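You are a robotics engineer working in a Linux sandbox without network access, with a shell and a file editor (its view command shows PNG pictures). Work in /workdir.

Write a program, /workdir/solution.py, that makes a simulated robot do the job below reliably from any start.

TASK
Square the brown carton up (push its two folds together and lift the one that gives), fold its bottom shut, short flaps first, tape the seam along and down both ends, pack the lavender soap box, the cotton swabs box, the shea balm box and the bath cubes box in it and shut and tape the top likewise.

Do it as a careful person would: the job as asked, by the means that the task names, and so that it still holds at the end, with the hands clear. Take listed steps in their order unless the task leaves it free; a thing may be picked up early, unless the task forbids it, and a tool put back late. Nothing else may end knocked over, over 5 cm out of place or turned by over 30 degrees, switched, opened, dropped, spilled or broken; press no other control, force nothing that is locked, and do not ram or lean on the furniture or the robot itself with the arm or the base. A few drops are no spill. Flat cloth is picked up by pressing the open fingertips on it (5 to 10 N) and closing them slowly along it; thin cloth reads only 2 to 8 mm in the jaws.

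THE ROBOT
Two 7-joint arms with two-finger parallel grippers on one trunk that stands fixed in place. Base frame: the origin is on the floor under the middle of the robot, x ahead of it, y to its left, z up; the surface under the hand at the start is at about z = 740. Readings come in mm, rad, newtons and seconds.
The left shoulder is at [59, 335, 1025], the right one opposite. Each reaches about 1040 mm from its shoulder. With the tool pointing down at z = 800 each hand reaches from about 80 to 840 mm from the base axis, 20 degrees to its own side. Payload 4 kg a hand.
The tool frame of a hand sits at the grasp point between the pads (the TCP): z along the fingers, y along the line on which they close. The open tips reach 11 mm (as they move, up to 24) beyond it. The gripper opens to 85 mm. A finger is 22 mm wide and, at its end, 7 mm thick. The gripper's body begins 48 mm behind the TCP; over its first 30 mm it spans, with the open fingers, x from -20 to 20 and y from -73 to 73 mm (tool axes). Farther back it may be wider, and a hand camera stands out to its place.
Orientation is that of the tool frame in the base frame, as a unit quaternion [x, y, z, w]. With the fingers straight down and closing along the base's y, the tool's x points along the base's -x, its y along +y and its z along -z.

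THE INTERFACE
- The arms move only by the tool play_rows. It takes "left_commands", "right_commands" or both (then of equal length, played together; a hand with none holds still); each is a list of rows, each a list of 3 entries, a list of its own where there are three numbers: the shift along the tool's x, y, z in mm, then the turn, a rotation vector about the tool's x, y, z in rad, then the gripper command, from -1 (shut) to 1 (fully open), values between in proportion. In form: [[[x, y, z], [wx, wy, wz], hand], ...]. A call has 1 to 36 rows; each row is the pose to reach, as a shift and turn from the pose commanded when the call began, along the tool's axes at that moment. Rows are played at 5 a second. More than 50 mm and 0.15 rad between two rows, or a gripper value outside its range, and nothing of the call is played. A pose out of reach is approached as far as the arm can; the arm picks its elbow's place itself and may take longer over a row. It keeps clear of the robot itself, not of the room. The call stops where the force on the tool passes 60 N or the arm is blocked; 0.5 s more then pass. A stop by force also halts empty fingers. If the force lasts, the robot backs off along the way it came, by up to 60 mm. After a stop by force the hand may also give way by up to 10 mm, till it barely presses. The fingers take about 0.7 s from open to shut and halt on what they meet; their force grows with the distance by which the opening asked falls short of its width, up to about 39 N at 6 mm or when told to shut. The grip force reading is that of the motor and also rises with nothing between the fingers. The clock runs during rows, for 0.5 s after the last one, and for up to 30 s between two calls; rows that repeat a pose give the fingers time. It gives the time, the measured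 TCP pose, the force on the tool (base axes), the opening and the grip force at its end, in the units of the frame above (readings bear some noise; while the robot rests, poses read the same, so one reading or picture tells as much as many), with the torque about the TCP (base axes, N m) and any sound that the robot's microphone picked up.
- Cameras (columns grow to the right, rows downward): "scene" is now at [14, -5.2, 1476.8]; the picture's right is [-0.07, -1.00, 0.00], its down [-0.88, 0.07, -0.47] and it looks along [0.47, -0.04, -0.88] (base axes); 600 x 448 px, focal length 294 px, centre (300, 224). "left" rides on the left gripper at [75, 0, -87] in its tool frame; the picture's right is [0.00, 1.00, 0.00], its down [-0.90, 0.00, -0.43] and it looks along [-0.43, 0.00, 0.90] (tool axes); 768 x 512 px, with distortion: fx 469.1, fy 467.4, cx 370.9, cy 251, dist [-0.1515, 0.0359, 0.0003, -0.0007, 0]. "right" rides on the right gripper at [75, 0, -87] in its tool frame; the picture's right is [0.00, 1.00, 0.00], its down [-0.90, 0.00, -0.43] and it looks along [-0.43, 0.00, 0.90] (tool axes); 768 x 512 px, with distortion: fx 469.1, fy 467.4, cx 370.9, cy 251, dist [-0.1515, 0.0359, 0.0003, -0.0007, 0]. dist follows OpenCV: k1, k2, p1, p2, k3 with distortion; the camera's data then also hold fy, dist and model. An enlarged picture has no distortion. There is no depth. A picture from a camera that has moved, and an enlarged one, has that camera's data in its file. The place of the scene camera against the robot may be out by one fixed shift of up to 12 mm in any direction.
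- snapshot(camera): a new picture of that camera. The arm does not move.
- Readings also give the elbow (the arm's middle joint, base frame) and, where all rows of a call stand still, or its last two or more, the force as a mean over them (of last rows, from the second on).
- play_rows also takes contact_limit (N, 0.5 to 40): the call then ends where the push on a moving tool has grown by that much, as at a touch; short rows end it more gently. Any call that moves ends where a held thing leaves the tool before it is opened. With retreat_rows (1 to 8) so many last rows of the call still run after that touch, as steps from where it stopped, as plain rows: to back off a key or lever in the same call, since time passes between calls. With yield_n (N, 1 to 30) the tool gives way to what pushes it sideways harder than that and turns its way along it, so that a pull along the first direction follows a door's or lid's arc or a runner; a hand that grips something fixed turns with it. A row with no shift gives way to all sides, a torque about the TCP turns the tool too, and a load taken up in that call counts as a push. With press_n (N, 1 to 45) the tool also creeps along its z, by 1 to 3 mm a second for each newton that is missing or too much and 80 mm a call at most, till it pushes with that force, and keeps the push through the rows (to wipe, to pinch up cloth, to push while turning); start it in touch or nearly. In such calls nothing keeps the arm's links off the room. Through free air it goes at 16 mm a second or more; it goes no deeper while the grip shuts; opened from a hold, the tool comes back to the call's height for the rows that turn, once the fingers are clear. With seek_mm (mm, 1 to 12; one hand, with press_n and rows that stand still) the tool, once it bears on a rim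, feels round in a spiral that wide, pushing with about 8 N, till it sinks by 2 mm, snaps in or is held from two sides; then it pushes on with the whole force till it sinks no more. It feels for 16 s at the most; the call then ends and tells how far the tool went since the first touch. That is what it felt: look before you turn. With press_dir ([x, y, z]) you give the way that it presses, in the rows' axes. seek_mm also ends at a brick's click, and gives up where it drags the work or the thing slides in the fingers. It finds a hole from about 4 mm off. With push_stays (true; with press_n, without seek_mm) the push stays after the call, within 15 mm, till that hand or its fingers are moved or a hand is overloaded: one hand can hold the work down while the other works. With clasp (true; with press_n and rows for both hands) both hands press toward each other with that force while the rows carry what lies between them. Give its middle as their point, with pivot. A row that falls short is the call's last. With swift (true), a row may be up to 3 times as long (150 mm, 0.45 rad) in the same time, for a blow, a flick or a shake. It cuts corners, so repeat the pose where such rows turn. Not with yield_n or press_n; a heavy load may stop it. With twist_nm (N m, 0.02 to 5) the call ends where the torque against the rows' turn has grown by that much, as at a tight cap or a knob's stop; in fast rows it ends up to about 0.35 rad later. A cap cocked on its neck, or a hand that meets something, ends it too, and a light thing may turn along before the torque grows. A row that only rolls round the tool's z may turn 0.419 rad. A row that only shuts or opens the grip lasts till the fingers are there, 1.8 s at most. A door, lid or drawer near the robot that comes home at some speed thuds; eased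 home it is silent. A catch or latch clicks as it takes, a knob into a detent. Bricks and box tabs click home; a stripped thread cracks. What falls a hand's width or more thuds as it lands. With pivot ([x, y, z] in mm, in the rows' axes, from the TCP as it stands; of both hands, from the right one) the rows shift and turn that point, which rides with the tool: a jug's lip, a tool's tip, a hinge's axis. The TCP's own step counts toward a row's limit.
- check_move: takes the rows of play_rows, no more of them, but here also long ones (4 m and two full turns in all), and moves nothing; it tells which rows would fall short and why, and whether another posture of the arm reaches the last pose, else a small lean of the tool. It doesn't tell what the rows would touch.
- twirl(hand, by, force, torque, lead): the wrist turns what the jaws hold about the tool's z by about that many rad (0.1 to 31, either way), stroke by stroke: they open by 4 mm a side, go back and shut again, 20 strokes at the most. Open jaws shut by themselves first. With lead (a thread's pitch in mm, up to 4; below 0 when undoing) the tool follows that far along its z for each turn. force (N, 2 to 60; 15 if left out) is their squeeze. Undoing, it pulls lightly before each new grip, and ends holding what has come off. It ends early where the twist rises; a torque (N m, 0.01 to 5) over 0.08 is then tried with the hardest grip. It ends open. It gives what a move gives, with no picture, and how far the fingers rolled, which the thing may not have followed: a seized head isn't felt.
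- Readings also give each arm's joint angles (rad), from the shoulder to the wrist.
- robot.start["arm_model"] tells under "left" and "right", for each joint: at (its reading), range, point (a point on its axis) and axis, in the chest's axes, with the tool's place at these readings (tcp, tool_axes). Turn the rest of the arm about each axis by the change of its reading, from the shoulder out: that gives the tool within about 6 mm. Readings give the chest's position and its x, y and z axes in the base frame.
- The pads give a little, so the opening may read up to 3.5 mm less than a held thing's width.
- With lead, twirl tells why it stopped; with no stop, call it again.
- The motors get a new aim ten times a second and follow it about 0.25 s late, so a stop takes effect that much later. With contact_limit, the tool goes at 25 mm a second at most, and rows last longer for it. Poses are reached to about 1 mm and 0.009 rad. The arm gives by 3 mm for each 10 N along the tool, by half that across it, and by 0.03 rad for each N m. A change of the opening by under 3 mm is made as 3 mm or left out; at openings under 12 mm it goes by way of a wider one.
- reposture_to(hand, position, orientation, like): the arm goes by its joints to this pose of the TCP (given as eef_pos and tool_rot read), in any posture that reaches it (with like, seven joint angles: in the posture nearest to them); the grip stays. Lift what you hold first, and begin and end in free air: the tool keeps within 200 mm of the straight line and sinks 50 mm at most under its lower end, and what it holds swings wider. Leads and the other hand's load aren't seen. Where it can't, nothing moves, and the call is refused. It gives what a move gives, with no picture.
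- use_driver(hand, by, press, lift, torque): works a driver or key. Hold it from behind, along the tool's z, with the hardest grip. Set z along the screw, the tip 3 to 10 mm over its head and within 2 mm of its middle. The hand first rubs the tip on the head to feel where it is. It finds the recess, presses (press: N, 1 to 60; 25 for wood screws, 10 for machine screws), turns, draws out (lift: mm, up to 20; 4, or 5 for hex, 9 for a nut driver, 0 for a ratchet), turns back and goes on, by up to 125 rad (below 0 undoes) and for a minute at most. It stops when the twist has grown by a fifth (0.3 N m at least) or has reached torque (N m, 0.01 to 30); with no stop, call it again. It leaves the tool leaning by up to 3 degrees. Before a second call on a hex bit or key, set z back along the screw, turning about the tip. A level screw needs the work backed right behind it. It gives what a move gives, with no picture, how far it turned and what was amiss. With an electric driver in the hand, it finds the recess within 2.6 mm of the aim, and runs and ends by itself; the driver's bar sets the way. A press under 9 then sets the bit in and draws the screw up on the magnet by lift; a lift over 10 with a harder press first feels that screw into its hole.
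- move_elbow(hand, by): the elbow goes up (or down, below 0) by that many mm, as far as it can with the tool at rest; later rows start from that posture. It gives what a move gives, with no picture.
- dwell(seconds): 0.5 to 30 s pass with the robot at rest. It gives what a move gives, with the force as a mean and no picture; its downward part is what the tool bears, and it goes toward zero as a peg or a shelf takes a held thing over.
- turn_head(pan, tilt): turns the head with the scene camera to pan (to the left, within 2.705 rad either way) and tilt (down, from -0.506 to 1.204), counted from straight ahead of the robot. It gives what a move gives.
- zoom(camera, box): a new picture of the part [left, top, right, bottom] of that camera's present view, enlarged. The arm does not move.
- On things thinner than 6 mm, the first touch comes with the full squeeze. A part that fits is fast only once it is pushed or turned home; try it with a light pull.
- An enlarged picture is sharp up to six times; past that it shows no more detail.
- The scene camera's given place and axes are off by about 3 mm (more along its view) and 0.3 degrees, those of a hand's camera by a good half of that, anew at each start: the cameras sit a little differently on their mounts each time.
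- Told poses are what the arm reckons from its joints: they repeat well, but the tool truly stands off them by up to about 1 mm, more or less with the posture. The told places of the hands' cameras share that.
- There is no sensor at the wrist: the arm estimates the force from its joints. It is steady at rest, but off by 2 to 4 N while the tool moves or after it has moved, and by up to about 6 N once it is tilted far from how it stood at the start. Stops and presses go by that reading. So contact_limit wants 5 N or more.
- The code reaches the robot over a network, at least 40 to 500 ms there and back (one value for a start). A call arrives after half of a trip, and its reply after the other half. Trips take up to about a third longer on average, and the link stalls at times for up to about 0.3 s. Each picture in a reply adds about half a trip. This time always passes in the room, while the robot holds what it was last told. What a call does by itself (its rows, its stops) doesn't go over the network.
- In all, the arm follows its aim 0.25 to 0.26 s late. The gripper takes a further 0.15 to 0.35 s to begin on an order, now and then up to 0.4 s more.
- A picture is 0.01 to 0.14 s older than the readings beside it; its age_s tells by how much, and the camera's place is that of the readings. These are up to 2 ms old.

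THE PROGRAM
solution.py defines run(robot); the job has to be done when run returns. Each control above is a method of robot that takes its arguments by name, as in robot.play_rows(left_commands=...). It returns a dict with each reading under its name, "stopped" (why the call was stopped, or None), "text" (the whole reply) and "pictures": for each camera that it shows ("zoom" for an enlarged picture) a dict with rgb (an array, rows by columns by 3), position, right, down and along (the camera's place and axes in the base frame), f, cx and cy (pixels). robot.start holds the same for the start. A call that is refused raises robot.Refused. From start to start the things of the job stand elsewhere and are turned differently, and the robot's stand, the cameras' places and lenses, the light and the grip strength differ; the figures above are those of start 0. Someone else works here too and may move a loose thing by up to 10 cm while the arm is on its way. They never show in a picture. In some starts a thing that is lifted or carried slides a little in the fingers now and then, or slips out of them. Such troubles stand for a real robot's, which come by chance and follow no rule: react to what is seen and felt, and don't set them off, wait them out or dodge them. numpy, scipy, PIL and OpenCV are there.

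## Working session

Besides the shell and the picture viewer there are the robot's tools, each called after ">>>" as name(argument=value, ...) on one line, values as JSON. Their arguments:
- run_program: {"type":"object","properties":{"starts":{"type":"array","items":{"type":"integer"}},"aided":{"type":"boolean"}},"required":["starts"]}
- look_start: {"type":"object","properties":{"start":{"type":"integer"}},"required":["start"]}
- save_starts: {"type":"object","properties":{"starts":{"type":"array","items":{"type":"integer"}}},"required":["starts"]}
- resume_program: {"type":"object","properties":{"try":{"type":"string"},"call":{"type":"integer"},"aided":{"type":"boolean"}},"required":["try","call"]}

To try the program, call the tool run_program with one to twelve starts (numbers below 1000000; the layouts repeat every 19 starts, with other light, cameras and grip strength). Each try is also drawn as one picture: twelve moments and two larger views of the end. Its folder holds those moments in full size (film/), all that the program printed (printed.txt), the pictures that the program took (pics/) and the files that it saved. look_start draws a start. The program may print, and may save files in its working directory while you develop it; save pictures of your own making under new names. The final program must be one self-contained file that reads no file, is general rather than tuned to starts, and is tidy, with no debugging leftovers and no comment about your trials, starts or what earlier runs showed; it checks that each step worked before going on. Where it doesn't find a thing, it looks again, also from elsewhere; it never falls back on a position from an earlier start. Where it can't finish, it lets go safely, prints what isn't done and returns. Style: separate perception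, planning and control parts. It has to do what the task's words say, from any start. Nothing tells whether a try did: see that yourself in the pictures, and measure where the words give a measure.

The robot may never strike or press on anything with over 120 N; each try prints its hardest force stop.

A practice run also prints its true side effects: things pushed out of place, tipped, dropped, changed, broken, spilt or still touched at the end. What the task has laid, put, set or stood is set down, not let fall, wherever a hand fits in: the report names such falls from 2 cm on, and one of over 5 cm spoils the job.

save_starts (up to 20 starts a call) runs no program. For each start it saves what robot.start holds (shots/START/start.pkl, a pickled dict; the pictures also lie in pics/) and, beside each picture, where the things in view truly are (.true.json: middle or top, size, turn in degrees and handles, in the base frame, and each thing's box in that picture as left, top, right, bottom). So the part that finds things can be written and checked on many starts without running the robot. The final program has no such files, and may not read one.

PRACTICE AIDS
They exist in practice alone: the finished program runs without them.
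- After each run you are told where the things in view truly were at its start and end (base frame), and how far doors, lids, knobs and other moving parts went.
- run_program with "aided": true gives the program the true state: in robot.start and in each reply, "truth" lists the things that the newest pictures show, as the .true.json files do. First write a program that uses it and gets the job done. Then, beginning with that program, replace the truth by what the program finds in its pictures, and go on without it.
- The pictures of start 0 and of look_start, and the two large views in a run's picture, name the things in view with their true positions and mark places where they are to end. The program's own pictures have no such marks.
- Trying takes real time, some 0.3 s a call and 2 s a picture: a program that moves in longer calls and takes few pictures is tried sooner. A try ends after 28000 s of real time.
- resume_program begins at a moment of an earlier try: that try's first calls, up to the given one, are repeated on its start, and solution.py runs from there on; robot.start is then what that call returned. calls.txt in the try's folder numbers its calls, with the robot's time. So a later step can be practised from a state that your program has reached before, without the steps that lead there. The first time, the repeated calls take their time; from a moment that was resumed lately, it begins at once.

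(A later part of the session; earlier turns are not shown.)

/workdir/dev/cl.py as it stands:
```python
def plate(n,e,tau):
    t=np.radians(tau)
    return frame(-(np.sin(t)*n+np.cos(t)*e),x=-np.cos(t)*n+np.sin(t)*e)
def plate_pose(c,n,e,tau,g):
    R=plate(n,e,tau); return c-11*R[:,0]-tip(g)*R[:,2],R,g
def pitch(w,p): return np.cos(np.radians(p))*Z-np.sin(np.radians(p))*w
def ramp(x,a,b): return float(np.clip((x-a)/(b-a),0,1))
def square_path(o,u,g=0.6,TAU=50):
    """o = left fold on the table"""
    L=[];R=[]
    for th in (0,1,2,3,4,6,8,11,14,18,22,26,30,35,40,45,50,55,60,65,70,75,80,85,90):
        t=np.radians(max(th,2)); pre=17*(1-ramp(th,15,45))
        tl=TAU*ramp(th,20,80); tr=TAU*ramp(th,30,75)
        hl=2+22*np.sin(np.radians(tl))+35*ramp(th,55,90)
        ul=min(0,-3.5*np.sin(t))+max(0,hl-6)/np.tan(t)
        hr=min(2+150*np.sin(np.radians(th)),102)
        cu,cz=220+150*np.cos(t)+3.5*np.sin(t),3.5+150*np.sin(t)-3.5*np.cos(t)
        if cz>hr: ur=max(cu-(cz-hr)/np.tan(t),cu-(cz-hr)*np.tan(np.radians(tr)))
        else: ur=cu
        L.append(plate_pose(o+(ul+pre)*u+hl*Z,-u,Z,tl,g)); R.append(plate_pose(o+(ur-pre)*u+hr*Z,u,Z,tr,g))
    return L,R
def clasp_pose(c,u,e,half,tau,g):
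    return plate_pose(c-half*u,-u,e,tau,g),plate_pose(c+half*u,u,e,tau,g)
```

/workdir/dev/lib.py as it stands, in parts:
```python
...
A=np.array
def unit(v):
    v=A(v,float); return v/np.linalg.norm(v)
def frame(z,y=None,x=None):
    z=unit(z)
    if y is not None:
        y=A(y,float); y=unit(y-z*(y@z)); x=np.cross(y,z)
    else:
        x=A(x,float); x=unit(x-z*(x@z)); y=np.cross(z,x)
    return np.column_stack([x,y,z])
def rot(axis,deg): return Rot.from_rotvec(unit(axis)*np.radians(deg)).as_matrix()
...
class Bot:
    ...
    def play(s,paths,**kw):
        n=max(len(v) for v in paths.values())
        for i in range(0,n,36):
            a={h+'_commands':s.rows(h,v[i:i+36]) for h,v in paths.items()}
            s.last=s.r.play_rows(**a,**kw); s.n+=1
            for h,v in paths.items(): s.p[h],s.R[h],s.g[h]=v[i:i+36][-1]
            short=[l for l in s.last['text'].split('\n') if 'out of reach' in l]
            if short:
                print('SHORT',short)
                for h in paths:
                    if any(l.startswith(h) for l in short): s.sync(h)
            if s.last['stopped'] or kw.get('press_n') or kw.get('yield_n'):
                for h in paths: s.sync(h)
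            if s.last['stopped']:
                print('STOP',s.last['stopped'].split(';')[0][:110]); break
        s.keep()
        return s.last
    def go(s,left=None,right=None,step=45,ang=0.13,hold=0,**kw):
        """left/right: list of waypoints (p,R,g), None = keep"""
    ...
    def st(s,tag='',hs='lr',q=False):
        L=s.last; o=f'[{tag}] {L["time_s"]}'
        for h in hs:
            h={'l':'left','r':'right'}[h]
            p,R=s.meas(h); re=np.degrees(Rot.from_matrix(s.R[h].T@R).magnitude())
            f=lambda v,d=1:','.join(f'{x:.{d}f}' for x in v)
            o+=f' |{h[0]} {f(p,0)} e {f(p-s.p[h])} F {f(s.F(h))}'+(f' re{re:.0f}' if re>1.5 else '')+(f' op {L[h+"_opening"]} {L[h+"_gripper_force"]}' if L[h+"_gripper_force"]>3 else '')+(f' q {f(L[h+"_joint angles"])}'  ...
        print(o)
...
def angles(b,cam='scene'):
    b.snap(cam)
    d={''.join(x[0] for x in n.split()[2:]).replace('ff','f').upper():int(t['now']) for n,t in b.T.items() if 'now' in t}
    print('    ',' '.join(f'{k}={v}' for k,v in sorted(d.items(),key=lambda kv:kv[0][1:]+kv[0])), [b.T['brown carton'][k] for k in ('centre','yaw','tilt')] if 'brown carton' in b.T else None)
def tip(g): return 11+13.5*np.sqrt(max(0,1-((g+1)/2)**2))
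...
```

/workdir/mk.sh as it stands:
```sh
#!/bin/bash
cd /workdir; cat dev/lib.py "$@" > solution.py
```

>>> run_program(starts=[0], aided=true)

```text
start 0: the program ran to its end; ended at 48 s after 22 calls; force stops 0; side effects: care carton right bottom is still touched; picture: runs/021_start0/film.png
truly, at the start (base frame, mm): brown carton middle [529.0, -145.0, 742.0], turned -95.0 degrees; lavender soap box middle [592.0, 80.0, 761.0], turned 34.0 degrees; brown carton inside top [484.0, -141.0, 818.0], turned -95.0 degrees; cotton swabs box middle [592.0, 238.0, 764.0], turned 34.0 degrees; shea balm box middle [666.0, 131.0, 764.0], turned 34.0 degrees; bath cubes box middle [518.0, 187.0, 762.0], turned 34.0 degrees; grey goods tray middle [592.0, 159.0, 746.0], turned 34.0 degrees; brown carton left wall middle [532.0, -110.0, 748.0], turned to 2.0 degrees (shut 90.0, open 0.0); brown carton back wall middle [515.0, -294.0, 751.0], turned to 178.0 degrees (shut 90.0, open 0.0); brown carton front bottom flap middle [440.0, -136.0, 742.0], turned to 0.0 degrees (shut 90.0, open 0.0); brown carton left bottom flap middle [448.0, -102.0, 748.0], turned to 0.0 degrees (shut 90.0, open 0.0); brown carton back bottom flap middle [426.0, -286.0, 751.0], turned to 0.0 degrees (shut 90.0, open 0.0); brown carton front top flap middle [617.0, -153.0, 742.0], turned to 0.0 degrees (shut 90.0, open 0.0); brown carton left top flap middle [617.0, -118.0, 748.0], turned to 0.0 degrees (shut 90.0, open 0.0); brown carton back top flap middle [603.0, -303.0, 751.0], turned to 0.0 degrees (shut 90.0, open 0.0); carton leaflet middle [877.0, -251.0, 873.0], turned -92.0 degrees
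truly, at the end (base frame, mm): brown carton middle [478.0, -105.0, 773.0], turned -60.0 degrees; lavender soap box middle [592.0, 80.0, 761.0], turned 34.0 degrees; brown carton inside top [459.0, -117.0, 859.0], turned -60.0 degrees; cotton swabs box middle [592.0, 238.0, 764.0], turned 34.0 degrees; shea balm box middle [666.0, 131.0, 764.0], turned 34.0 degrees; bath cubes box middle [518.0, 187.0, 762.0], turned 34.0 degrees; brown carton right bottom flap middle [504.0, -296.0, 827.0], turned to 2.0 degrees (shut 90.0, open 0.0); brown carton back bottom flap middle [487.0, -257.0, 861.0], turned to -0.7 degrees (shut 90.0, open 0.0); brown carton left wall middle [465.0, -64.0, 807.0], turned to 24.5 degrees (shut 90.0, open 0.0); brown carton left top flap middle [536.0, -23.0, 785.0], turned to -0.8 degrees (shut 90.0, open 0.0); brown carton left bottom flap middle [394.0, -105.0, 829.0], turned to 0.0 degrees (shut 90.0, open 0.0); brown carton front top flap middle [553.0, -62.0, 751.0], turned to 1.7 degrees (shut 90.0, open 0.0); brown carton back wall middle [562.0, -215.0, 837.0], turned to 155.5 degrees (shut 90.0, open 0.0); brown carton front bottom flap middle [404.0, -148.0, 796.0], turned to 0.0 degrees (shut 90.0, open 0.0); brown carton back top flap middle [636.0, -172.0, 813.0], turned to 0.0 degrees (shut 90.0, open 0.0); grey goods tray middle [592.0, 159.0, 746.0], turned 34.0 degrees
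truly, parts that move: brown carton left wall turns from 90 (shut) to 0 (open) degrees: 2 at the start, 2 to 54.6 on the way, 24.5 at the end; brown carton back wall turns from 90 (shut) to 0 (open) degrees: 178 at the start, 125.4 to 178 on the way, 155.5 at the end; brown carton front bottom flap turns from 90 (shut) to 0 (open) degrees: 0 at the start, 0 to 0.1 on the way, 0 at the end; brown carton left bottom flap turns from 90 (shut) to 0 (open) degrees: 0 at the start, 0 to 0 on the way, 0 at the end; brown carton back bottom flap turns from 90 (shut) to 0 (open) degrees: 0 at the start, -0.7 to 0 on the way, -0.7 at the end; brown carton front top flap turns from 90 (shut) to 0 (open) degrees: 0 at the start, 0 to 4.3 on the way, 1.7 at the end; brown carton left top flap turns from 90 (shut) to 0 (open) degrees: 0 at the start, -0.8 to 0 on the way, -0.8 at the end; brown carton back top flap turns from 90 (shut) to 0 (open) degrees: 0 at the start, 0 to 0 on the way, 0 at the end
[] 3.2 |l 535,-76,941 e -0.1,-0.6,0.9 F 0.5,0.9,-1.3 q 0.6,0.9,-0.2,0.9,0.2,1.4,0.9 |r 510,-364,940 e -0.3,-0.3,-0.5 F 0.7,-1.3,0.7 q -0.4,0.5,-0.4,1.6,0.2,1.1,1.4
[press] 7.1 |l 536,-75,767 e 0.4,-0.0,4.1 F -1.0,2.0,7.4 |r 510,-364,767 e -0.0,0.5,4.0 F -3.3,-1.6,14.0 op 72.1 10.6
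[slid] 9.7 |l 484,-104,767 e 3.5,0.9,4.1 F 3.5,1.6,5.0 |r 484,-393,767 e 3.7,1.6,4.2 F 4.4,1.3,8.5 op 69.3 3.5
STOP stopped in row 1 (right hand): the held thing left the tool
     BBF=0 FBF=0 LBF=0 BTF=0 FTF=0 LTF=0 BW=178 LW=2 [[483.0, -175.0, 742.0], -90.0, 0]
[45] 22.6 |l 485,-37,760 e 1.8,12.2,-4.1 F -0.4,16.2,-1.4 |r 485,-422,861 e 2.0,-13.8,3.6 F 1.2,-22.8,6.3 op 69.3 3.6
     BBF=0 FBF=0 LBF=0 BTF=0 FTF=0 LTF=0 BW=177 LW=2 [[484.0, -159.0, 775.0], -90.0, 16]
[90] 28.0 |l 484,-35,796 e 1.1,5.0,-2.0 F -2.2,9.9,-3.7 q -0.3,1.2,-1.0,1.9,0.2,0.2,1.3 |r 485,-317,846 e 2.0,-6.5,0.0 F 2.2,-12.1,1.5 q -1.0,1.0,-0.8,1.7,-0.1,0.9,2.0
     BBF=0 FBF=0 LBF=0 RBF=0 BTF=0 FTF=0 LTF=0 BW=141 LW=39 [[490.0, -162.0, 802.0], -86.0, 10]
[pitched] 31.4 |l 483,-35,820 e 1.8,5.7,-1.4 F 0.2,12.4,-1.1 q -0.1,1.1,-0.8,2.2,0.3,-0.6,1.5 |r 483,-317,821 e 2.2,-7.6,-0.4 F 1.0,-11.7,0.6 q -1.3,1.3,-1.1,2.1,0.0,0.4,2.5
     BBF=0 FBF=0 LBF=0 BTF=0 FTF=0 LTF=0 BW=126 LW=53 [[498.0, -163.0, 808.0], -85.0, 29]
[squeezed] 33.3 |l 483,-40,820 e 2.1,7.8,-1.9 F -1.9,15.7,-2.5 op 68.2 4.0 |r 484,-312,822 e 2.8,-9.6,-0.1 F 0.4,-14.9,1.0
     BBF=0 FBF=0 LBF=0 BTF=0 FTF=0 LTF=0 BW=125 LW=54 [[496.0, -167.0, 812.0], -86.0, 28]
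[tipped] 41.0 |l 488,-39,883 e 2.2,8.2,-0.7 F -1.7,16.1,0.8 op 68.2 4.8 q -0.2,1.3,-1.0,1.2,-0.2,1.2,0.8 |r 487,-312,882 e 1.2,-9.0,-1.9 F 2.5,-15.8,-3.1 q -0.6,1.2,-0.6,1.1,-0.2,1.8,1.2
     BBF=0 FBF=0 LBF=0 RBF=0 FTF=0 LTF=0 RTF=0 BW=125 LW=54 RW=54 [[479.0, -167.0, 870.0], -90.0, 62]
[down] 43.3 |l 488,-39,870 e 1.3,8.2,1.1 F -3.2,15.9,3.4 op 68.9 5.9 |r 487,-312,870 e 0.8,-8.8,0.8 F 1.1,-15.1,2.0
     BBF=0 FBF=0 LBF=0 RBF=0 FTF=4 LTF=0 RTF=0 BW=126 LW=53 RW=53 [[478.0, -166.0, 858.0], -90.0, 63]
[open] 47.3 |l 487,-8,868 e 0.8,-0.3,-0.2 F 0.2,-2.0,-0.4 |r 486,-343,868 e -0.3,0.1,-0.3 F 2.2,0.3,-1.9
     BBF=0 FBF=0 LBF=0 RBF=2 BTF=0 FTF=1 LTF=0 BW=155 LW=24 [[478.0, -105.0, 773.0], -60.0, 15]
```

```bash
cd /workdir && cat runs/021_start0/calls.txt | tr '\n' ';'; sed -i 's/def square_path(o,u,g=0.6,TAU=50):/def square_path(o,u,g=0.6,TAU=50,PRE=20):/; s/pre=17\*(1-ramp(th,15,45))/pre=PRE*(1-ramp(th,22,50))/' dev/cl.py; cat > dev/e10.py <<'E'
def run(robot):
    b=Bot(robot); g=0.6; TAU=50; P0=35
    u=-Y; w=X; o=A([483,-65,740.])
    L,R=square_path(o,u,g)
    b.go(left=[(b.p['left']+Z*25,),(L[0][0]-30*u+Z*25,L[0][1]),(L[0][0]-30*u,)],right=[(b.p['right']+Z*25,),(R[0][0]+30*u+Z*25,R[0][1]),(R[0][0]+30*u,)],step=15)
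    for i,j in ((0,1),(1,5),(5,8),(8,10),(10,13),(13,16),(16,20),(20,25)):
        b.go(left=L[i:j],right=R[i:j],step=4 if j<17 else 6,ang=0.06,hold=2); b.st(j); angles(b)
    c=o+110*u+Z*78.5
    l,r=clasp_pose(c,u,pitch(w,P0),112.5,TAU,g)
    b.go(left=l,right=r,step=6,ang=0.06,hold=2); b.st('pitched'); angles(b)
    l,r=clasp_pose(c,u,pitch(w,P0),106,TAU,g)
    b.go(left=l,right=r,step=3,hold=2); b.st('squeezed'); angles(b)
    b.mem.update(c=c,u=u)
    ws=[clasp_pose(c+Z*(126.5*np.sin(t)+78.5*np.cos(t)-78.5+15),u,pitch(w,P0-np.degrees(t)),106,TAU,g) for t in np.radians(np.arange(0,91,6))]
    b.go(left=[x[0] for x in ws],right=[x[1] for x in ws],step=10,ang=0.06,hold=2); b.st('tipped'); angles(b)
    b.go(left=(b.p['left']-Z*15,),right=(b.p['right']-Z*15,),step=3,hold=2); b.st('down'); angles(b)
    b.go(left=(b.p['left']-u*60,),right=(b.p['right']+u*60,),step=3,hold=2); b.st('open'); angles(b)
E
./mk.sh dev/cl.py dev/e10.py; cat > dev/short.py <<'E'
E
```

```text
1 3.2 s play_rows;2 4.7 s play_rows;3 7.1 s play_rows;4 9.7 s play_rows;5 10.6 s play_rows;6 10.8 s snapshot;7 12.9 s play_rows;8 20.7 s play_rows;9 22.6 s play_rows;10 22.7 s snapshot;11 28.0 s play_rows;12 28.1 s snapshot;13 31.4 s play_rows;14 31.6 s snapshot;15 33.3 s play_rows;16 33.5 s snapshot;17 41.0 s play_rows;18 41.2 s snapshot;19 43.3 s play_rows;20 43.4 s snapshot;21 47.3 s play_rows;22 47.5 s snapshot;
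```

>>> resume_program(try="runs/021_start0", call=5, aided=true)

```text
start 0: the program ran to its end; ended at 53 s after 27 calls; force stops 0; side effects: care carton left is still touched; care carton back is still touched; picture: runs/022_start0/film.png
truly, at the start (base frame, mm): brown carton middle [529.0, -145.0, 742.0], turned -95.0 degrees; lavender soap box middle [592.0, 80.0, 761.0], turned 34.0 degrees; brown carton inside top [484.0, -141.0, 818.0], turned -95.0 degrees; cotton swabs box middle [592.0, 238.0, 764.0], turned 34.0 degrees; shea balm box middle [666.0, 131.0, 764.0], turned 34.0 degrees; bath cubes box middle [518.0, 187.0, 762.0], turned 34.0 degrees; grey goods tray middle [592.0, 159.0, 746.0], turned 34.0 degrees; brown carton left wall middle [532.0, -110.0, 748.0], turned to 2.0 degrees (shut 90.0, open 0.0); brown carton back wall middle [515.0, -294.0, 751.0], turned to 178.0 degrees (shut 90.0, open 0.0); brown carton front bottom flap middle [440.0, -136.0, 742.0], turned to 0.0 degrees (shut 90.0, open 0.0); brown carton left bottom flap middle [448.0, -102.0, 748.0], turned to 0.0 degrees (shut 90.0, open 0.0); brown carton back bottom flap middle [426.0, -286.0, 751.0], turned to 0.0 degrees (shut 90.0, open 0.0); brown carton front top flap middle [617.0, -153.0, 742.0], turned to 0.0 degrees (shut 90.0, open 0.0); brown carton left top flap middle [617.0, -118.0, 748.0], turned to 0.0 degrees (shut 90.0, open 0.0); brown carton back top flap middle [603.0, -303.0, 751.0], turned to 0.0 degrees (shut 90.0, open 0.0); carton leaflet middle [877.0, -251.0, 873.0], turned -92.0 degrees
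truly, at the end (base frame, mm): brown carton middle [481.0, -157.0, 863.0], turned -91.0 degrees; lavender soap box middle [592.0, 80.0, 761.0], turned 34.0 degrees; brown carton inside top [518.0, -158.0, 943.0], turned -91.0 degrees; cotton swabs box middle [592.0, 238.0, 764.0], turned 34.0 degrees; shea balm box middle [666.0, 131.0, 764.0], turned 34.0 degrees; bath cubes box middle [518.0, 187.0, 762.0], turned 34.0 degrees; brown carton right wall middle [519.0, -325.0, 890.0], turned to 41.8 degrees (shut 90.0, open 0.0); brown carton left wall middle [526.0, -103.0, 894.0], turned to 41.8 degrees (shut 90.0, open 0.0); brown carton right bottom flap middle [471.0, -324.0, 960.0], turned to 1.2 degrees (shut 90.0, open 0.0); brown carton right top flap middle [567.0, -325.0, 820.0], turned to -0.0 degrees (shut 90.0, open 0.0); brown carton back wall middle [564.0, -271.0, 921.0], turned to 138.2 degrees (shut 90.0, open 0.0); brown carton left bottom flap middle [478.0, -102.0, 964.0], turned to -1.4 degrees (shut 90.0, open 0.0); brown carton left top flap middle [574.0, -103.0, 825.0], turned to 0.0 degrees (shut 90.0, open 0.0); brown carton back bottom flap middle [513.0, -271.0, 994.0], turned to -0.8 degrees (shut 90.0, open 0.0); brown carton back top flap middle [614.0, -271.0, 848.0], turned to 0.0 degrees (shut 90.0, open 0.0); brown carton front bottom flap middle [431.0, -157.0, 936.0], turned to 1.2 degrees (shut 90.0, open 0.0)
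truly, parts that move: brown carton left wall turns from 90 (shut) to 0 (open) degrees: 2 at the start, 2 to 56.1 on the way, 41.8 at the end; brown carton back wall turns from 90 (shut) to 0 (open) degrees: 178 at the start, 123.9 to 178 on the way, 138.2 at the end; brown carton front bottom flap turns from 90 (shut) to 0 (open) degrees: 0 at the start, 0 to 7.5 on the way, 1.2 at the end; brown carton left bottom flap turns from 90 (shut) to 0 (open) degrees: 0 at the start, -2.1 to 0 on the way, -1.4 at the end; brown carton back bottom flap turns from 90 (shut) to 0 (open) degrees: 0 at the start, -0.8 to 0 on the way, -0.8 at the end; brown carton front top flap turns from 90 (shut) to 0 (open) degrees: 0 at the start, 0 to 0 on the way, 0 at the end; brown carton left top flap turns from 90 (shut) to 0 (open) degrees: 0 at the start, 0 to 0 on the way, 0 at the end; brown carton back top flap turns from 90 (shut) to 0 (open) degrees: 0 at the start, 0 to 0 on the way, 0 at the end
4,-444,774 e 0.6,-18.1,1.9 F 3.0,-29.5,1.2 re2
     BBF=0 FBF=0 LBF=0 RBF=0 BTF=0 FTF=0 LTF=0 BW=173 LW=6 [[486.0, -175.0, 742.0], -91.0, 0]
[8] 21.0 |l 485,-54,760 e 2.2,18.9,-0.9 F -2.0,26.7,7.4 re2 |r 484,-441,793 e 0.7,-17.1,3.0 F 1.5,-26.7,4.5 re2
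     BBF=0 FBF=0 LBF=0 RBF=0 BTF=0 FTF=0 LTF=0 BW=166 LW=14 [[486.0, -175.0, 742.0], -91.0, 0]
[10] 23.2 |l 485,-54,760 e 2.2,18.6,-1.0 F -2.0,26.8,7.5 re2 |r 484,-435,812 e 0.9,-15.6,4.4 F 1.8,-25.6,7.2 re2
     BBF=0 FBF=0 LBF=0 RBF=0 BTF=0 FTF=0 LTF=0 BW=158 LW=21 [[486.0, -175.0, 742.0], -91.0, 0]
[13] 26.3 |l 484,-52,758 e 1.2,11.5,-4.0 F 0.2,14.6,-0.5 |r 484,-422,840 e 1.5,-9.0,3.7 F 1.6,-15.8,6.6
     BBF=0 FBF=0 LBF=0 RBF=0 BTF=0 FTF=0 LTF=0 BW=146 LW=33 [[486.0, -176.0, 742.0], -91.0, 0]
[16] 29.1 |l 483,-52,762 e -0.4,1.3,-1.4 F -0.2,4.5,-1.6 |r 483,-406,858 e 0.4,-1.9,0.4 F 2.5,-5.2,0.4
     BBF=0 FBF=0 LBF=0 RBF=0 BTF=0 FTF=0 LTF=0 BW=131 LW=48 [[483.0, -178.0, 745.0], -90.0, 2]
[20] 32.4 |l 483,-51,774 e 0.4,-0.3,0.1 F -0.4,2.1,-1.1 |r 483,-355,850 e -0.1,0.0,0.3 F -0.1,-2.7,0.1
     BBF=0 FBF=0 LBF=0 RBF=0 BTF=0 FTF=0 LTF=0 BW=141 LW=38 [[484.0, -179.0, 785.0], -90.0, 11]
[25] 35.7 |l 484,-34,796 e 1.4,6.2,-1.5 F -0.2,10.7,-3.7 |r 484,-317,846 e 1.1,-6.9,0.6 F 1.0,-13.4,2.1
     BBF=0 FBF=0 LBF=0 RBF=0 BTF=0 FTF=0 LTF=0 BW=141 LW=38 [[485.0, -164.0, 805.0], -90.0, 8]
[pitched] 39.2 |l 482,-35,821 e 1.2,5.8,-1.0 F -0.6,11.3,-1.5 op 68.9 3.5 |r 482,-316,824 e 1.3,-6.9,2.7 F 0.2,-13.3,8.8
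     BBF=0 FBF=7 LBF=-2 BTF=0 FTF=0 LTF=0 BW=127 LW=53 [[490.0, -163.0, 810.0], -87.0, 34]
[squeezed] 41.0 |l 483,-36,819 e 2.0,11.7,-2.6 F -1.0,20.7,-0.4 op 70.0 7.6 |r 482,-316,824 e 1.7,-13.3,2.4 F -0.9,-22.1,10.4
     BBF=0 FBF=7 LBF=-2 BTF=0 FTF=0 LTF=0 BW=126 LW=53 [[491.0, -164.0, 810.0], -88.0, 34]
[tipped] 48.7 |l 491,-36,884 e 4.9,11.6,-0.0 F -1.4,22.2,1.1 op 69.3 8.1 |r 487,-315,882 e 0.7,-12.2,-2.0 F 1.9,-22.4,-3.5
     BBF=0 FBF=1 LBF=-1 RBF=1 BTF=0 LTF=0 RTF=0 BW=123 LW=56 RW=56 [[477.0, -163.0, 874.0], -96.0, 56]
[down] 51.0 |l 491,-36,868 e 4.4,11.6,-0.2 F 0.0,21.3,2.0 op 69.3 8.1 |r 487,-315,866 e 0.4,-12.4,-2.2 F 0.7,-22.1,-4.1
     BBF=0 FBF=1 LBF=-1 RBF=1 BTF=0 LTF=0 RTF=0 BW=124 LW=56 RW=56 [[477.0, -163.0, 859.0], -96.0, 56]
STOP stopped in row 7 (left hand): the held thing left the tool
[open] 53.0 |l 486,-28,869 e 0.0,0.0,0.0 F -0.7,-0.1,-0.8 |r 486,-323,869 e 0.0,0.0,0.0 F 1.3,-0.4,-2.3
     BBF=0 FBF=1 LBF=-1 RBF=1 BTF=0 LTF=0 RTF=0 BW=138 LW=41 RW=41 [[481.0, -157.0, 863.0], -91.0, 55]
```

```bash
cd /workdir
cat > dev/sq.py <<'E'
def sq_right(o,u,th,pre=0,press=0,tau=9):
    t=np.radians(th); ta=np.radians(tau); w=np.cross(Z,u)
    zt=-np.sin(ta)*u-np.cos(ta)*Z; n=np.cos(ta)*u-np.sin(ta)*Z
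    top=7+150*np.sin(t); z2=max(3.2,top+4-press-85*np.sin(ta))
    cu,cz=220+150*np.cos(t)+3.5*np.sin(t),3.5+150*np.sin(t)-3.5*np.cos(t)
    u2=max(cu-(cz-z2)*np.tan(ta),cu-(cz-z2)/np.tan(t))
    return o+(u2-pre)*u+z2*Z-42.5*n-11*zt,frame(zt,x=w),1
def sq_left(o,u,tau,pre=0,g=0.6):
    t=np.radians(tau); R=frame(np.sin(t)*u-np.cos(t)*Z,x=-u)
    return o+pre*u+(2+22*np.sin(t))*Z+11*R[:,0]-tip(g)*R[:,2],R,g
E
cat > dev/e10.py <<'E'
def run(robot):
    b=Bot(robot)
    u=-Y; w=X; o=A([483,-65,740.])
    b.go(left=(b.p['left']+Z*25,),right=(b.p['right']+Z*25,))
    l=sq_left(o,u,0,-12); r=sq_right(o,u,2,-12)
    b.go(left=[(b.p['left']+Z*130,),(l[0]+Z*130,rot(Z,90)@b.R['left']),(l[0]+Z*130,l[1],l[2])],right=[(b.p['right']+Z*130,),(r[0]+Z*130,r[1],r[2])]); b.st(q=True)
    b.go(left=[(l[0]+Z*20,)],right=[(r[0]+Z*20,)])
    b.go(left=l,right=r,step=8)
    for ths in ((2,2,3,4,6,8,11,14,18,22),(26,30,35,40,45,50,55),(60,65,70,75,80,85)):
        pre=lambda t:20*(1-ramp(t,18,45))
        b.go(left=[sq_left(o,u,22*ramp(t,50,75),pre(t)) for t in ths],right=[sq_right(o,u,t,pre(t)) for t in ths],step=4,ang=.06,hold=2); b.st(ths[-1]); angles(b)
    b.go(right=sq_right(o,u,86,press=8),step=2,hold=2); b.st('press')
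    b.go(left=[(b.p['left']-u*10+Z*10,),(b.p['left']-u*90+Z*200,)]); b.st('left off'); angles(b)
    for th in (110,125,135):
        b.go(right=[sq_right(o,u,t,press=8) for t in np.linspace(86,th,12)],step=8,hold=2); b.st(th); angles(b)
        b.go(right=[sq_right(o,u,t,press=8 if t>th-25 else 0) for t in np.linspace(th,55,24)],step=8,hold=2); b.st('back'); angles(b)
        break
E
./mk.sh dev/cl.py dev/sq.py dev/e10.py
```

```text
(no output)
```

>>> resume_program(try="runs/021_start0", call=5, aided=true)

```text
start 0: the program ran to its end; ended at 60 s after 17 calls; force stops 0; side effects: none; picture: runs/023_start0/film.png
truly, at the start (base frame, mm): brown carton middle [529.0, -145.0, 742.0], turned -95.0 degrees; lavender soap box middle [592.0, 80.0, 761.0], turned 34.0 degrees; brown carton inside top [484.0, -141.0, 818.0], turned -95.0 degrees; cotton swabs box middle [592.0, 238.0, 764.0], turned 34.0 degrees; shea balm box middle [666.0, 131.0, 764.0], turned 34.0 degrees; bath cubes box middle [518.0, 187.0, 762.0], turned 34.0 degrees; grey goods tray middle [592.0, 159.0, 746.0], turned 34.0 degrees; brown carton left wall middle [532.0, -110.0, 748.0], turned to 2.0 degrees (shut 90.0, open 0.0); brown carton back wall middle [515.0, -294.0, 751.0], turned to 178.0 degrees (shut 90.0, open 0.0); brown carton front bottom flap middle [440.0, -136.0, 742.0], turned to 0.0 degrees (shut 90.0, open 0.0); brown carton left bottom flap middle [448.0, -102.0, 748.0], turned to 0.0 degrees (shut 90.0, open 0.0); brown carton back bottom flap middle [426.0, -286.0, 751.0], turned to 0.0 degrees (shut 90.0, open 0.0); brown carton front top flap middle [617.0, -153.0, 742.0], turned to 0.0 degrees (shut 90.0, open 0.0); brown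 carton left top flap middle [617.0, -118.0, 748.0], turned to 0.0 degrees (shut 90.0, open 0.0); brown carton back top flap middle [603.0, -303.0, 751.0], turned to 0.0 degrees (shut 90.0, open 0.0); carton leaflet middle [877.0, -251.0, 873.0], turned -92.0 degrees
truly, at the end (base frame, mm): brown carton middle [488.0, -121.0, 742.0], turned -91.0 degrees; lavender soap box middle [592.0, 80.0, 761.0], turned 34.0 degrees; brown carton inside top [443.0, -120.0, 819.0], turned -91.0 degrees; cotton swabs box middle [592.0, 238.0, 764.0], turned 34.0 degrees; shea balm box middle [666.0, 131.0, 764.0], turned 34.0 degrees; bath cubes box middle [518.0, 187.0, 762.0], turned 34.0 degrees; brown carton back wall middle [486.0, -270.0, 751.0], turned to 178.0 degrees (shut 90.0, open 0.0); brown carton back bottom flap middle [397.0, -270.0, 751.0], turned to 0.3 degrees (shut 90.0, open 0.0); brown carton back top flap middle [575.0, -271.0, 751.0], turned to 0.2 degrees (shut 90.0, open 0.0); grey goods tray middle [592.0, 159.0, 746.0], turned 34.0 degrees; red tape gun middle [545.0, -559.0, 769.0], turned -2.0 degrees; brown carton front bottom flap middle [399.0, -120.0, 742.0], turned to 0.7 degrees (shut 90.0, open 0.0); brown carton left wall middle [488.0, -85.0, 748.0], turned to 2.0 degrees (shut 90.0, open 0.0); brown carton front top flap middle [577.0, -121.0, 742.0], turned to -0.1 degrees (shut 90.0, open 0.0); brown carton left bottom flap middle [403.0, -85.0, 749.0], turned to -0.6 degrees (shut 90.0, open 0.0); brown carton left top flap middle [573.0, -86.0, 748.0], turned to 0.3 degrees (shut 90.0, open 0.0)
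truly, parts that move: brown carton left wall turns from 90 (shut) to 0 (open) degrees: 2 at the start, 2 to 2 on the way, 2 at the end; brown carton back wall turns from 90 (shut) to 0 (open) degrees: 178 at the start, 178 to 178 on the way, 178 at the end; brown carton front bottom flap turns from 90 (shut) to 0 (open) degrees: 0 at the start, 0 to 1.3 on the way, 0.7 at the end; brown carton left bottom flap turns from 90 (shut) to 0 (open) degrees: 0 at the start, -1 to 0 on the way, -0.6 at the end; brown carton back bottom flap turns from 90 (shut) to 0 (open) degrees: 0 at the start, 0 to 0.3 on the way, 0.3 at the end; brown carton front top flap turns from 90 (shut) to 0 (open) degrees: 0 at the start, -0.1 to 0 on the way, -0.1 at the end; brown carton left top flap turns from 90 (shut) to 0 (open) degrees: 0 at the start, 0 to 0.3 on the way, 0.3 at the end; brown carton back top flap turns from 90 (shut) to 0 (open) degrees: 0 at the start, 0 to 0.2 on the way, 0.2 at the end
state restored 10.6_479.9_-395.3.pkl [  10.6  479.9 -395.3]
[] 17.9 |l 483,-42,891 e 0.3,-0.3,-0.1 F 0.1,1.0,-1.4 q 1.0,0.8,0.5,1.3,-0.4,1.2,-2.0 |r 483,-406,890 e 0.0,-0.0,-0.3 F -0.2,-1.7,1.6 q -0.4,0.5,-0.1,1.8,-0.1,0.9,0.3
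[22] 26.4 |l 485,-54,760 e 2.3,17.2,-0.9 F -3.6,26.8,6.9 re2 |r 486,-387,815 e 2.5,-19.4,3.7 F 2.6,-31.1,3.8 re2
     BBF=0 FBF=0 LBF=0 BTF=0 FTF=0 LTF=0 BW=178 LW=2 [[485.0, -173.0, 759.0], -90.0, 9]
[55] 32.4 |l 485,-36,759 e 1.9,17.1,-2.7 F -0.6,23.1,1.8 re2 |r 486,-352,884 e 3.3,-18.7,6.0 F 1.5,-30.1,9.4 re3
     BBF=0 FBF=0 LBF=0 BTF=0 FTF=0 LTF=0 BW=178 LW=2 [[485.0, -151.0, 779.0], -90.0, 20]
STOP stopped in row 20 (right hand): the arm was blocked (hand on something outside)
[85] 37.1 |l 485,-27,760 e 0.0,0.0,0.0 F -0.9,-0.2,-0.7 |r 487,-336,908 e 0.0,0.0,0.0 F -0.7,-3.1,-0.5
     BBF=0 FBF=0 LBF=0 BTF=0 FTF=0 LTF=0 BW=178 LW=2 [[487.0, -143.0, 790.0], -90.0, 25]
STOP stopped in row 36 (right hand): the arm was blocked
[press] 45.5 |l 489,-10,760 e 4.2,16.6,0.4 F -1.8,0.7,1.5 re3 |r 489,-318,906 e 0.0,0.0,0.0 F 1.7,-4.2,-0.6
[left off] 48.1 |l 488,76,961 e 2.8,12.2,1.0 F -0.6,0.9,-2.1 re2 |r 489,-317,906 e 0.2,1.2,0.2 F 2.7,-1.9,0.4
     BBF=0 FBF=0 LBF=0 BTF=0 FTF=0 LTF=0 BW=178 LW=2 [[488.0, -121.0, 742.0], -91.0, 0]
[110] 53.2 |l 488,76,960 e 2.7,12.3,0.9 F -1.0,0.8,-1.7 re2 |r 482,-200,889 e -0.7,1.7,1.2 F 1.4,-1.2,-0.3
     BBF=0 FBF=0 LBF=0 BTF=0 FTF=0 LTF=0 BW=178 LW=2 [[488.0, -121.0, 742.0], -91.0, 0]
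[back] 59.5 |l 488,76,960 e 2.8,12.2,0.9 F -1.1,0.9,-1.7 re2 |r 483,-331,878 e 0.3,1.7,-0.2 F 0.7,-1.6,0.9
     BBF=0 FBF=0 LBF=0 BTF=0 FTF=0 LTF=0 BW=178 LW=2 [[488.0, -121.0, 742.0], -91.0, 0]
```

```bash
cd /workdir && cat > dev/sq.py <<'E'
def sq_right(o,u,th,pre=0,press=0,g=0.6,k=None):
    t=np.radians(th); w=np.cross(Z,u); d=42.5*(g+1)
    k1=ramp(th,45,62) if k is None else k; k2=ramp(th,60,82) if k is None else k
    tilt=np.radians(13*k1); psi=np.radians(55*k2); lean=np.radians(5*(1-k1))
    y=np.cos(tilt)*(-w*np.cos(psi)+u*np.sin(psi))-np.sin(tilt)*Z
    z=-Z+np.tan(lean)*u; z=unit(z-y*(z@y))
    R=frame(z,x=u*np.cos(psi)+w*np.sin(psi)-y*((u*np.cos(psi)+w*np.sin(psi))@y))
    top=7+150*np.sin(t); z2=max(2,top-11-press)
    cu,cz=220+150*np.cos(t),3.5+150*np.sin(t)
    u2=cu+3.5*np.sin(t)-(max(0,cz-z2)/np.tan(t) if th>80 else 0)
    return o+(u2-pre)*u+z2*Z-d/2*w-d/2*y+11*R[:,0]-tip(g)*z,R,g
def sq_left(o,u,tau,pre=0,g=0.6):
    t=np.radians(tau); R=frame(np.sin(t)*u-np.cos(t)*Z,x=-u)
    return o+pre*u+(1.5+22*np.sin(t))*Z+11*R[:,0]-tip(g)*R[:,2],R,g
E
cat > dev/e10.py <<'E'
def run(robot):
    b=Bot(robot)
    u=-Y; w=X; o=A([483,-65,740.])
    b.go(left=(b.p['left']+Z*25,),right=(b.p['right']+Z*25,))
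    l=sq_left(o,u,4,-12); r=sq_right(o,u,2,-12)
    b.go(left=[(b.p['left']+Z*130,),(l[0]+Z*130,rot(Z,90)@b.R['left']),(l[0]+Z*130,l[1],l[2])],right=[(b.p['right']+Z*130,),(r[0]+Z*130,rot(Z,-90)@b.R['right']),(r[0]+Z*130,r[1],r[2])]); b.st(q=True)
    b.go(left=[(l[0]+Z*20,)],right=[(r[0]+Z*20,)])
    b.go(left=l,right=r,step=8)
    for ths in ((2,2,3,4,6),(8,11,14,18,22),(26,30,35,40,45,50,55),(60,65,70,75,80,85)):
        pre=lambda t:14*(1-ramp(t,18,45))
        b.go(left=[sq_left(o,u,4+18*ramp(t,50,75),pre(t)) for t in ths],right=[sq_right(o,u,t,pre(t)) for t in ths],step=4,ang=.06,hold=2); b.st(ths[-1]); angles(b)
        if b.T['brown carton left wall']['now']<4 and ths[-1]>10: return
    b.go(right=sq_right(o,u,86,press=8),step=2,hold=2); b.st('press')
    b.go(left=[(b.p['left']-u*10+Z*10,),(b.p['left']-u*90+Z*200,)]); b.st('left off'); angles(b)
    for th in (110,125,135):
        b.go(right=[sq_right(o,u,t,press=8) for t in np.linspace(86,th,12)],step=8,hold=2); b.st(th); angles(b)
        b.go(right=[sq_right(o,u,t,press=8 if t>th-25 else 0,k=1) for t in np.linspace(th,55,24)],step=8,hold=2); b.st('back'); angles(b)
        break
E
sed -i "s/print('STOP',s.last\['stopped'\].split(';')\[0\]\[:110\])/print('STOP',s.last['stopped'][:300])/" dev/lib.py
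./mk.sh dev/cl.py dev/sq.py dev/e10.py
```

```text
(no output)
```

>>> resume_program(try="runs/021_start0", call=5, aided=true)

```text
start 0: the program ran to its end; ended at 55 s after 19 calls; force stops 0; side effects: none; picture: runs/024_start0/film.png
truly, at the start (base frame, mm): brown carton middle [529.0, -145.0, 742.0], turned -95.0 degrees; lavender soap box middle [592.0, 80.0, 761.0], turned 34.0 degrees; brown carton inside top [484.0, -141.0, 818.0], turned -95.0 degrees; cotton swabs box middle [592.0, 238.0, 764.0], turned 34.0 degrees; shea balm box middle [666.0, 131.0, 764.0], turned 34.0 degrees; bath cubes box middle [518.0, 187.0, 762.0], turned 34.0 degrees; grey goods tray middle [592.0, 159.0, 746.0], turned 34.0 degrees; brown carton left wall middle [532.0, -110.0, 748.0], turned to 2.0 degrees (shut 90.0, open 0.0); brown carton back wall middle [515.0, -294.0, 751.0], turned to 178.0 degrees (shut 90.0, open 0.0); brown carton front bottom flap middle [440.0, -136.0, 742.0], turned to 0.0 degrees (shut 90.0, open 0.0); brown carton left bottom flap middle [448.0, -102.0, 748.0], turned to 0.0 degrees (shut 90.0, open 0.0); brown carton back bottom flap middle [426.0, -286.0, 751.0], turned to 0.0 degrees (shut 90.0, open 0.0); brown carton front top flap middle [617.0, -153.0, 742.0], turned to 0.0 degrees (shut 90.0, open 0.0); brown carton left top flap middle [617.0, -118.0, 748.0], turned to 0.0 degrees (shut 90.0, open 0.0); brown carton back top flap middle [603.0, -303.0, 751.0], turned to 0.0 degrees (shut 90.0, open 0.0); carton leaflet middle [877.0, -251.0, 873.0], turned -92.0 degrees
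truly, at the end (base frame, mm): brown carton middle [492.0, -115.0, 742.0], turned -96.0 degrees; lavender soap box middle [592.0, 80.0, 761.0], turned 34.0 degrees; brown carton inside top [448.0, -110.0, 818.0], turned -96.0 degrees; cotton swabs box middle [592.0, 238.0, 764.0], turned 34.0 degrees; shea balm box middle [666.0, 131.0, 764.0], turned 34.0 degrees; bath cubes box middle [518.0, 187.0, 762.0], turned 34.0 degrees; brown carton right wall middle [474.0, -287.0, 785.0], turned to 35.0 degrees (shut 90.0, open 0.0); brown carton back wall middle [479.0, -237.0, 832.0], turned to 145.0 degrees (shut 90.0, open 0.0); brown carton right top flap middle [559.0, -295.0, 785.0], turned to -0.0 degrees (shut 90.0, open 0.0); brown carton right bottom flap middle [390.0, -278.0, 785.0], turned to -0.0 degrees (shut 90.0, open 0.0); brown carton back top flap middle [568.0, -246.0, 832.0], turned to 0.0 degrees (shut 90.0, open 0.0); brown carton back bottom flap middle [391.0, -228.0, 832.0], turned to 0.0 degrees (shut 90.0, open 0.0); brown carton left wall middle [497.0, -66.0, 788.0], turned to 35.0 degrees (shut 90.0, open 0.0); brown carton left bottom flap middle [413.0, -57.0, 788.0], turned to -0.0 degrees (shut 90.0, open 0.0); brown carton left top flap middle [582.0, -75.0, 788.0], turned to 0.8 degrees (shut 90.0, open 0.0); red tape gun middle [545.0, -559.0, 769.0], turned -2.0 degrees
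truly, parts that move: brown carton left wall turns from 90 (shut) to 0 (open) degrees: 2 at the start, 2 to 87.1 on the way, 35 at the end; brown carton back wall turns from 90 (shut) to 0 (open) degrees: 178 at the start, 92.9 to 178 on the way, 145 at the end; brown carton front bottom flap turns from 90 (shut) to 0 (open) degrees: 0 at the start, 0 to 0.2 on the way, 0.2 at the end; brown carton left bottom flap turns from 90 (shut) to 0 (open) degrees: 0 at the start, 0 to 0 on the way, -0 at the end; brown carton back bottom flap turns from 90 (shut) to 0 (open) degrees: 0 at the start, 0 to 0 on the way, 0 at the end; brown carton front top flap turns from 90 (shut) to 0 (open) degrees: 0 at the start, 0 to 0.7 on the way, 0.7 at the end; brown carton left top flap turns from 90 (shut) to 0 (open) degrees: 0 at the start, 0 to 0.8 on the way, 0.8 at the end; brown carton back top flap turns from 90 (shut) to 0 (open) degrees: 0 at the start, 0 to 0 on the way, 0 at the end
state restored 10.6_479.9_-395.3.pkl [  10.6  479.9 -395.3]
[] 17.9 |l 482,-41,891 e -0.6,-0.6,0.1 F 0.1,0.0,-1.0 q 1.0,0.7,0.5,1.4,-0.4,1.1,-2.0 |r 484,-457,892 e 0.6,-0.5,0.3 F 1.7,-1.6,1.0 q 0.1,0.5,0.4,1.8,-0.1,0.9,-1.2
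[6] 24.0 |l 485,-53,761 e 1.7,13.6,-0.1 F -4.2,20.8,6.8 |r 484,-443,773 e 0.6,-13.3,1.5 F 2.6,-21.2,0.7
     BBF=0 FBF=0 LBF=0 BTF=0 FTF=0 LTF=0 BW=178 LW=2 [[484.0, -174.0, 745.0], -91.0, 2]
[22] 27.7 |l 485,-52,761 e 2.0,12.1,-0.0 F -3.2,19.1,6.2 |r 484,-433,815 e 0.8,-10.1,2.4 F 1.5,-17.5,3.3
     BBF=0 FBF=0 LBF=0 RBF=0 BTF=0 FTF=0 LTF=0 BW=157 LW=22 [[485.0, -174.0, 742.0], -90.0, 0]
[55] 33.5 |l 483,-50,761 e 0.2,1.7,-0.9 F -2.4,3.9,-3.4 |r 480,-385,884 e 0.1,-0.9,0.8 F 0.6,-4.7,1.0
     BBF=0 FBF=0 LBF=0 RBF=0 BTF=0 FTF=0 LTF=0 BW=125 LW=54 [[483.0, -175.0, 743.0], -91.0, 0]
[85] 40.6 |l 483,-47,763 e 0.2,0.3,-0.4 F -1.7,1.1,-0.9 |r 474,-284,912 e -0.2,-0.2,0.2 F 1.7,-1.9,0.5
     BBF=0 FBF=0 LBF=0 RBF=0 BTF=0 FTF=0 LTF=0 BW=94 LW=85 [[481.0, -177.0, 746.0], -92.0, 2]
[press] 42.8 |l 483,-47,762 e -0.2,0.5,-1.2 F -1.6,2.2,-2.2 |r 475,-281,906 e 0.1,-0.3,2.0 F 0.1,-3.1,5.8
[left off] 44.8 |l 483,43,963 e 0.3,0.2,0.1 F -0.8,0.0,-0.1 |r 474,-281,904 e -0.1,-0.2,-0.1 F 0.3,-1.1,0.3
     BBF=0 FBF=0 LBF=0 RBF=0 BTF=0 FTF=0 LTF=0 BW=145 LW=35 [[492.0, -115.0, 742.0], -96.0, 0]
[110] 48.5 |l 483,42,963 e 0.2,0.1,-0.6 F -0.6,0.0,0.0 |r 475,-225,895 e 0.1,0.1,-0.3 F 1.3,-1.5,1.4
     BBF=0 FBF=0 LBF=0 RBF=0 BTF=0 FTF=0 LTF=0 BW=145 LW=35 [[492.0, -115.0, 742.0], -96.0, 0]
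[back] 54.8 |l 483,42,963 e 0.2,0.0,-0.5 F -0.7,-0.1,0.0 |r 475,-356,885 e 0.2,0.2,-0.3 F 0.8,0.0,0.1
     BBF=0 FBF=0 LBF=0 RBF=0 BTF=0 LTF=0 BW=145 LW=35 [[492.0, -115.0, 742.0], -96.0, 0]
```

```bash
cd /workdir && cat runs/024_start0/calls.txt | tr '\n' ';'; cat > dev/e11.py <<'E'
def run(robot):
    b=Bot(robot)
    u=-Y; w=X; o=A([483,-65,740.])
    def sweep(a,c): b.go(right=[sq_right(o,u,t,k=1) for t in np.linspace(a,c,int(abs(a-c)/3)+2)],step=8,hold=2)
    def rel():
        b.go(right=[(lambda p,R,g:(p+u*25*ramp(t,60,30),R,g))(*sq_right(o,u,t,k=1)) for t in np.linspace(85,60,9)]+[(sq_right(o,u,60,k=1)[0]+u*90+Z*10,)],step=8,hold=2); b.st('rel','r'); angles(b)
    def back():
        th=b.T['brown carton left wall']['now']-5
        b.go(right=[(sq_right(o,u,th,k=1)[0]+u*30,)],step=15); sweep(th,85); b.st('85','r'); angles(b)
    rel(); back(); robot.dwell(seconds=30); rel(); robot.dwell(seconds=20); angles(b); back(); robot.dwell(seconds=30); robot.dwell(seconds=30); rel()
E
./mk.sh dev/cl.py dev/sq.py dev/e11.py
```

```text
1 3.2 s play_rows;2 4.7 s play_rows;3 7.1 s play_rows;4 9.7 s play_rows;5 10.6 s play_rows;6 11.5 s play_rows;7 17.9 s play_rows;8 19.3 s play_rows;9 20.6 s play_rows;10 24.0 s play_rows;11 24.2 s snapshot;12 27.7 s play_rows;13 27.8 s snapshot;14 33.5 s play_rows;15 33.7 s snapshot;16 40.6 s play_rows;17 40.7 s snapshot;18 42.8 s play_rows;19 44.8 s play_rows;20 45.0 s snapshot;21 48.5 s play_rows;22 48.7 s snapshot;23 54.8 s play_rows;24 54.9 s snapshot;
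```

>>> resume_program(try="runs/024_start0", call=17, aided=true)

```text
start 0: the program ran to its end; ended at 191 s after 17 calls; force stops 0; side effects: none; picture: runs/025_start0/film.png
truly, at the start (base frame, mm): brown carton middle [529.0, -145.0, 742.0], turned -95.0 degrees; lavender soap box middle [592.0, 80.0, 761.0], turned 34.0 degrees; brown carton inside top [484.0, -141.0, 818.0], turned -95.0 degrees; cotton swabs box middle [592.0, 238.0, 764.0], turned 34.0 degrees; shea balm box middle [666.0, 131.0, 764.0], turned 34.0 degrees; bath cubes box middle [518.0, 187.0, 762.0], turned 34.0 degrees; grey goods tray middle [592.0, 159.0, 746.0], turned 34.0 degrees; brown carton left wall middle [532.0, -110.0, 748.0], turned to 2.0 degrees (shut 90.0, open 0.0); brown carton back wall middle [515.0, -294.0, 751.0], turned to 178.0 degrees (shut 90.0, open 0.0); brown carton front bottom flap middle [440.0, -136.0, 742.0], turned to 0.0 degrees (shut 90.0, open 0.0); brown carton left bottom flap middle [448.0, -102.0, 748.0], turned to 0.0 degrees (shut 90.0, open 0.0); brown carton back bottom flap middle [426.0, -286.0, 751.0], turned to 0.0 degrees (shut 90.0, open 0.0); brown carton front top flap middle [617.0, -153.0, 742.0], turned to 0.0 degrees (shut 90.0, open 0.0); brown carton left top flap middle [617.0, -118.0, 748.0], turned to 0.0 degrees (shut 90.0, open 0.0); brown carton back top flap middle [603.0, -303.0, 751.0], turned to 0.0 degrees (shut 90.0, open 0.0); carton leaflet middle [877.0, -251.0, 873.0], turned -92.0 degrees
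truly, at the end (base frame, mm): brown carton middle [483.0, -172.0, 742.0], turned -91.0 degrees; lavender soap box middle [592.0, 80.0, 761.0], turned 34.0 degrees; brown carton inside top [438.0, -171.0, 818.0], turned -91.0 degrees; cotton swabs box middle [592.0, 238.0, 764.0], turned 34.0 degrees; shea balm box middle [666.0, 131.0, 764.0], turned 34.0 degrees; bath cubes box middle [518.0, 187.0, 762.0], turned 34.0 degrees; brown carton left wall middle [483.0, -127.0, 780.0], turned to 27.3 degrees (shut 90.0, open 0.0); brown carton left bottom flap middle [398.0, -126.0, 780.0], turned to 0.0 degrees (shut 90.0, open 0.0); brown carton left top flap middle [568.0, -128.0, 780.0], turned to -0.0 degrees (shut 90.0, open 0.0); brown carton right wall middle [481.0, -349.0, 776.0], turned to 27.3 degrees (shut 90.0, open 0.0); brown carton front bottom flap middle [394.0, -171.0, 742.0], turned to 0.2 degrees (shut 90.0, open 0.0); brown carton front top flap middle [571.0, -172.0, 742.0], turned to 0.2 degrees (shut 90.0, open 0.0); brown carton back wall middle [481.0, -305.0, 814.0], turned to 152.7 degrees (shut 90.0, open 0.0); brown carton right bottom flap middle [396.0, -348.0, 776.0], turned to -0.0 degrees (shut 90.0, open 0.0); brown carton right top flap middle [566.0, -350.0, 776.0], turned to -0.0 degrees (shut 90.0, open 0.0); brown carton back bottom flap middle [392.0, -304.0, 814.0], turned to 0.0 degrees (shut 90.0, open 0.0)
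truly, parts that move: brown carton left wall turns from 90 (shut) to 0 (open) degrees: 2 at the start, 2 to 85.9 on the way, 27.3 at the end; brown carton back wall turns from 90 (shut) to 0 (open) degrees: 178 at the start, 94.1 to 178 on the way, 152.7 at the end; brown carton front bottom flap turns from 90 (shut) to 0 (open) degrees: 0 at the start, 0 to 0.2 on the way, 0.2 at the end; brown carton left bottom flap turns from 90 (shut) to 0 (open) degrees: 0 at the start, 0 to 0 on the way, 0 at the end; brown carton back bottom flap turns from 90 (shut) to 0 (open) degrees: 0 at the start, 0 to 0 on the way, 0 at the end; brown carton front top flap turns from 90 (shut) to 0 (open) degrees: 0 at the start, 0 to 0.2 on the way, 0.2 at the end; brown carton left top flap turns from 90 (shut) to 0 (open) degrees: 0 at the start, 0 to 0 on the way, -0 at the end; brown carton back top flap turns from 90 (shut) to 0 (open) degrees: 0 at the start, 0 to 0 on the way, -0 at the end
state restored 40.6_483.2_-283.8.pkl [  40.7  483.1 -283.9]
[rel] 47.4 |r 474,-436,902 e -0.4,-0.1,0.1 F 1.8,-0.7,0.6
     BBF=0 FBF=0 LBF=0 RBF=0 BTF=0 FTF=0 LTF=0 BW=147 LW=32 [[483.0, -174.0, 742.0], -91.0, 0]
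[85] 55.4 |r 475,-283,912 e 0.2,0.3,0.1 F 1.2,-2.4,1.0
     BBF=0 FBF=0 LBF=0 RBF=0 BTF=0 FTF=0 LTF=0 BW=150 LW=29 [[483.0, -173.0, 742.0], -91.0, 0]
[rel] 92.8 |r 474,-436,902 e -0.3,-0.1,0.1 F -0.1,-0.4,-0.3
     BBF=0 FBF=0 LBF=0 RBF=0 BTF=0 FTF=0 LTF=0 BW=150 LW=29 [[483.0, -173.0, 742.0], -91.0, 0]
     BBF=0 FBF=0 LBF=0 RBF=0 BTF=0 FTF=0 LTF=0 BW=150 LW=29 [[483.0, -173.0, 742.0], -91.0, 0]
[85] 122.1 |r 475,-284,912 e 0.2,-0.0,0.0 F 2.3,-1.3,0.9
     BBF=0 FBF=0 LBF=0 RBF=0 BTF=0 FTF=0 LTF=0 BW=152 LW=27 [[483.0, -172.0, 742.0], -91.0, 0]
[rel] 190.3 |r 475,-436,902 e 0.2,-0.3,-0.3 F 1.5,-1.5,0.7
     BBF=0 FBF=0 LBF=0 RBF=0 BTF=0 FTF=0 LTF=0 BW=152 LW=27 [[483.0, -172.0, 742.0], -91.0, 0]
```

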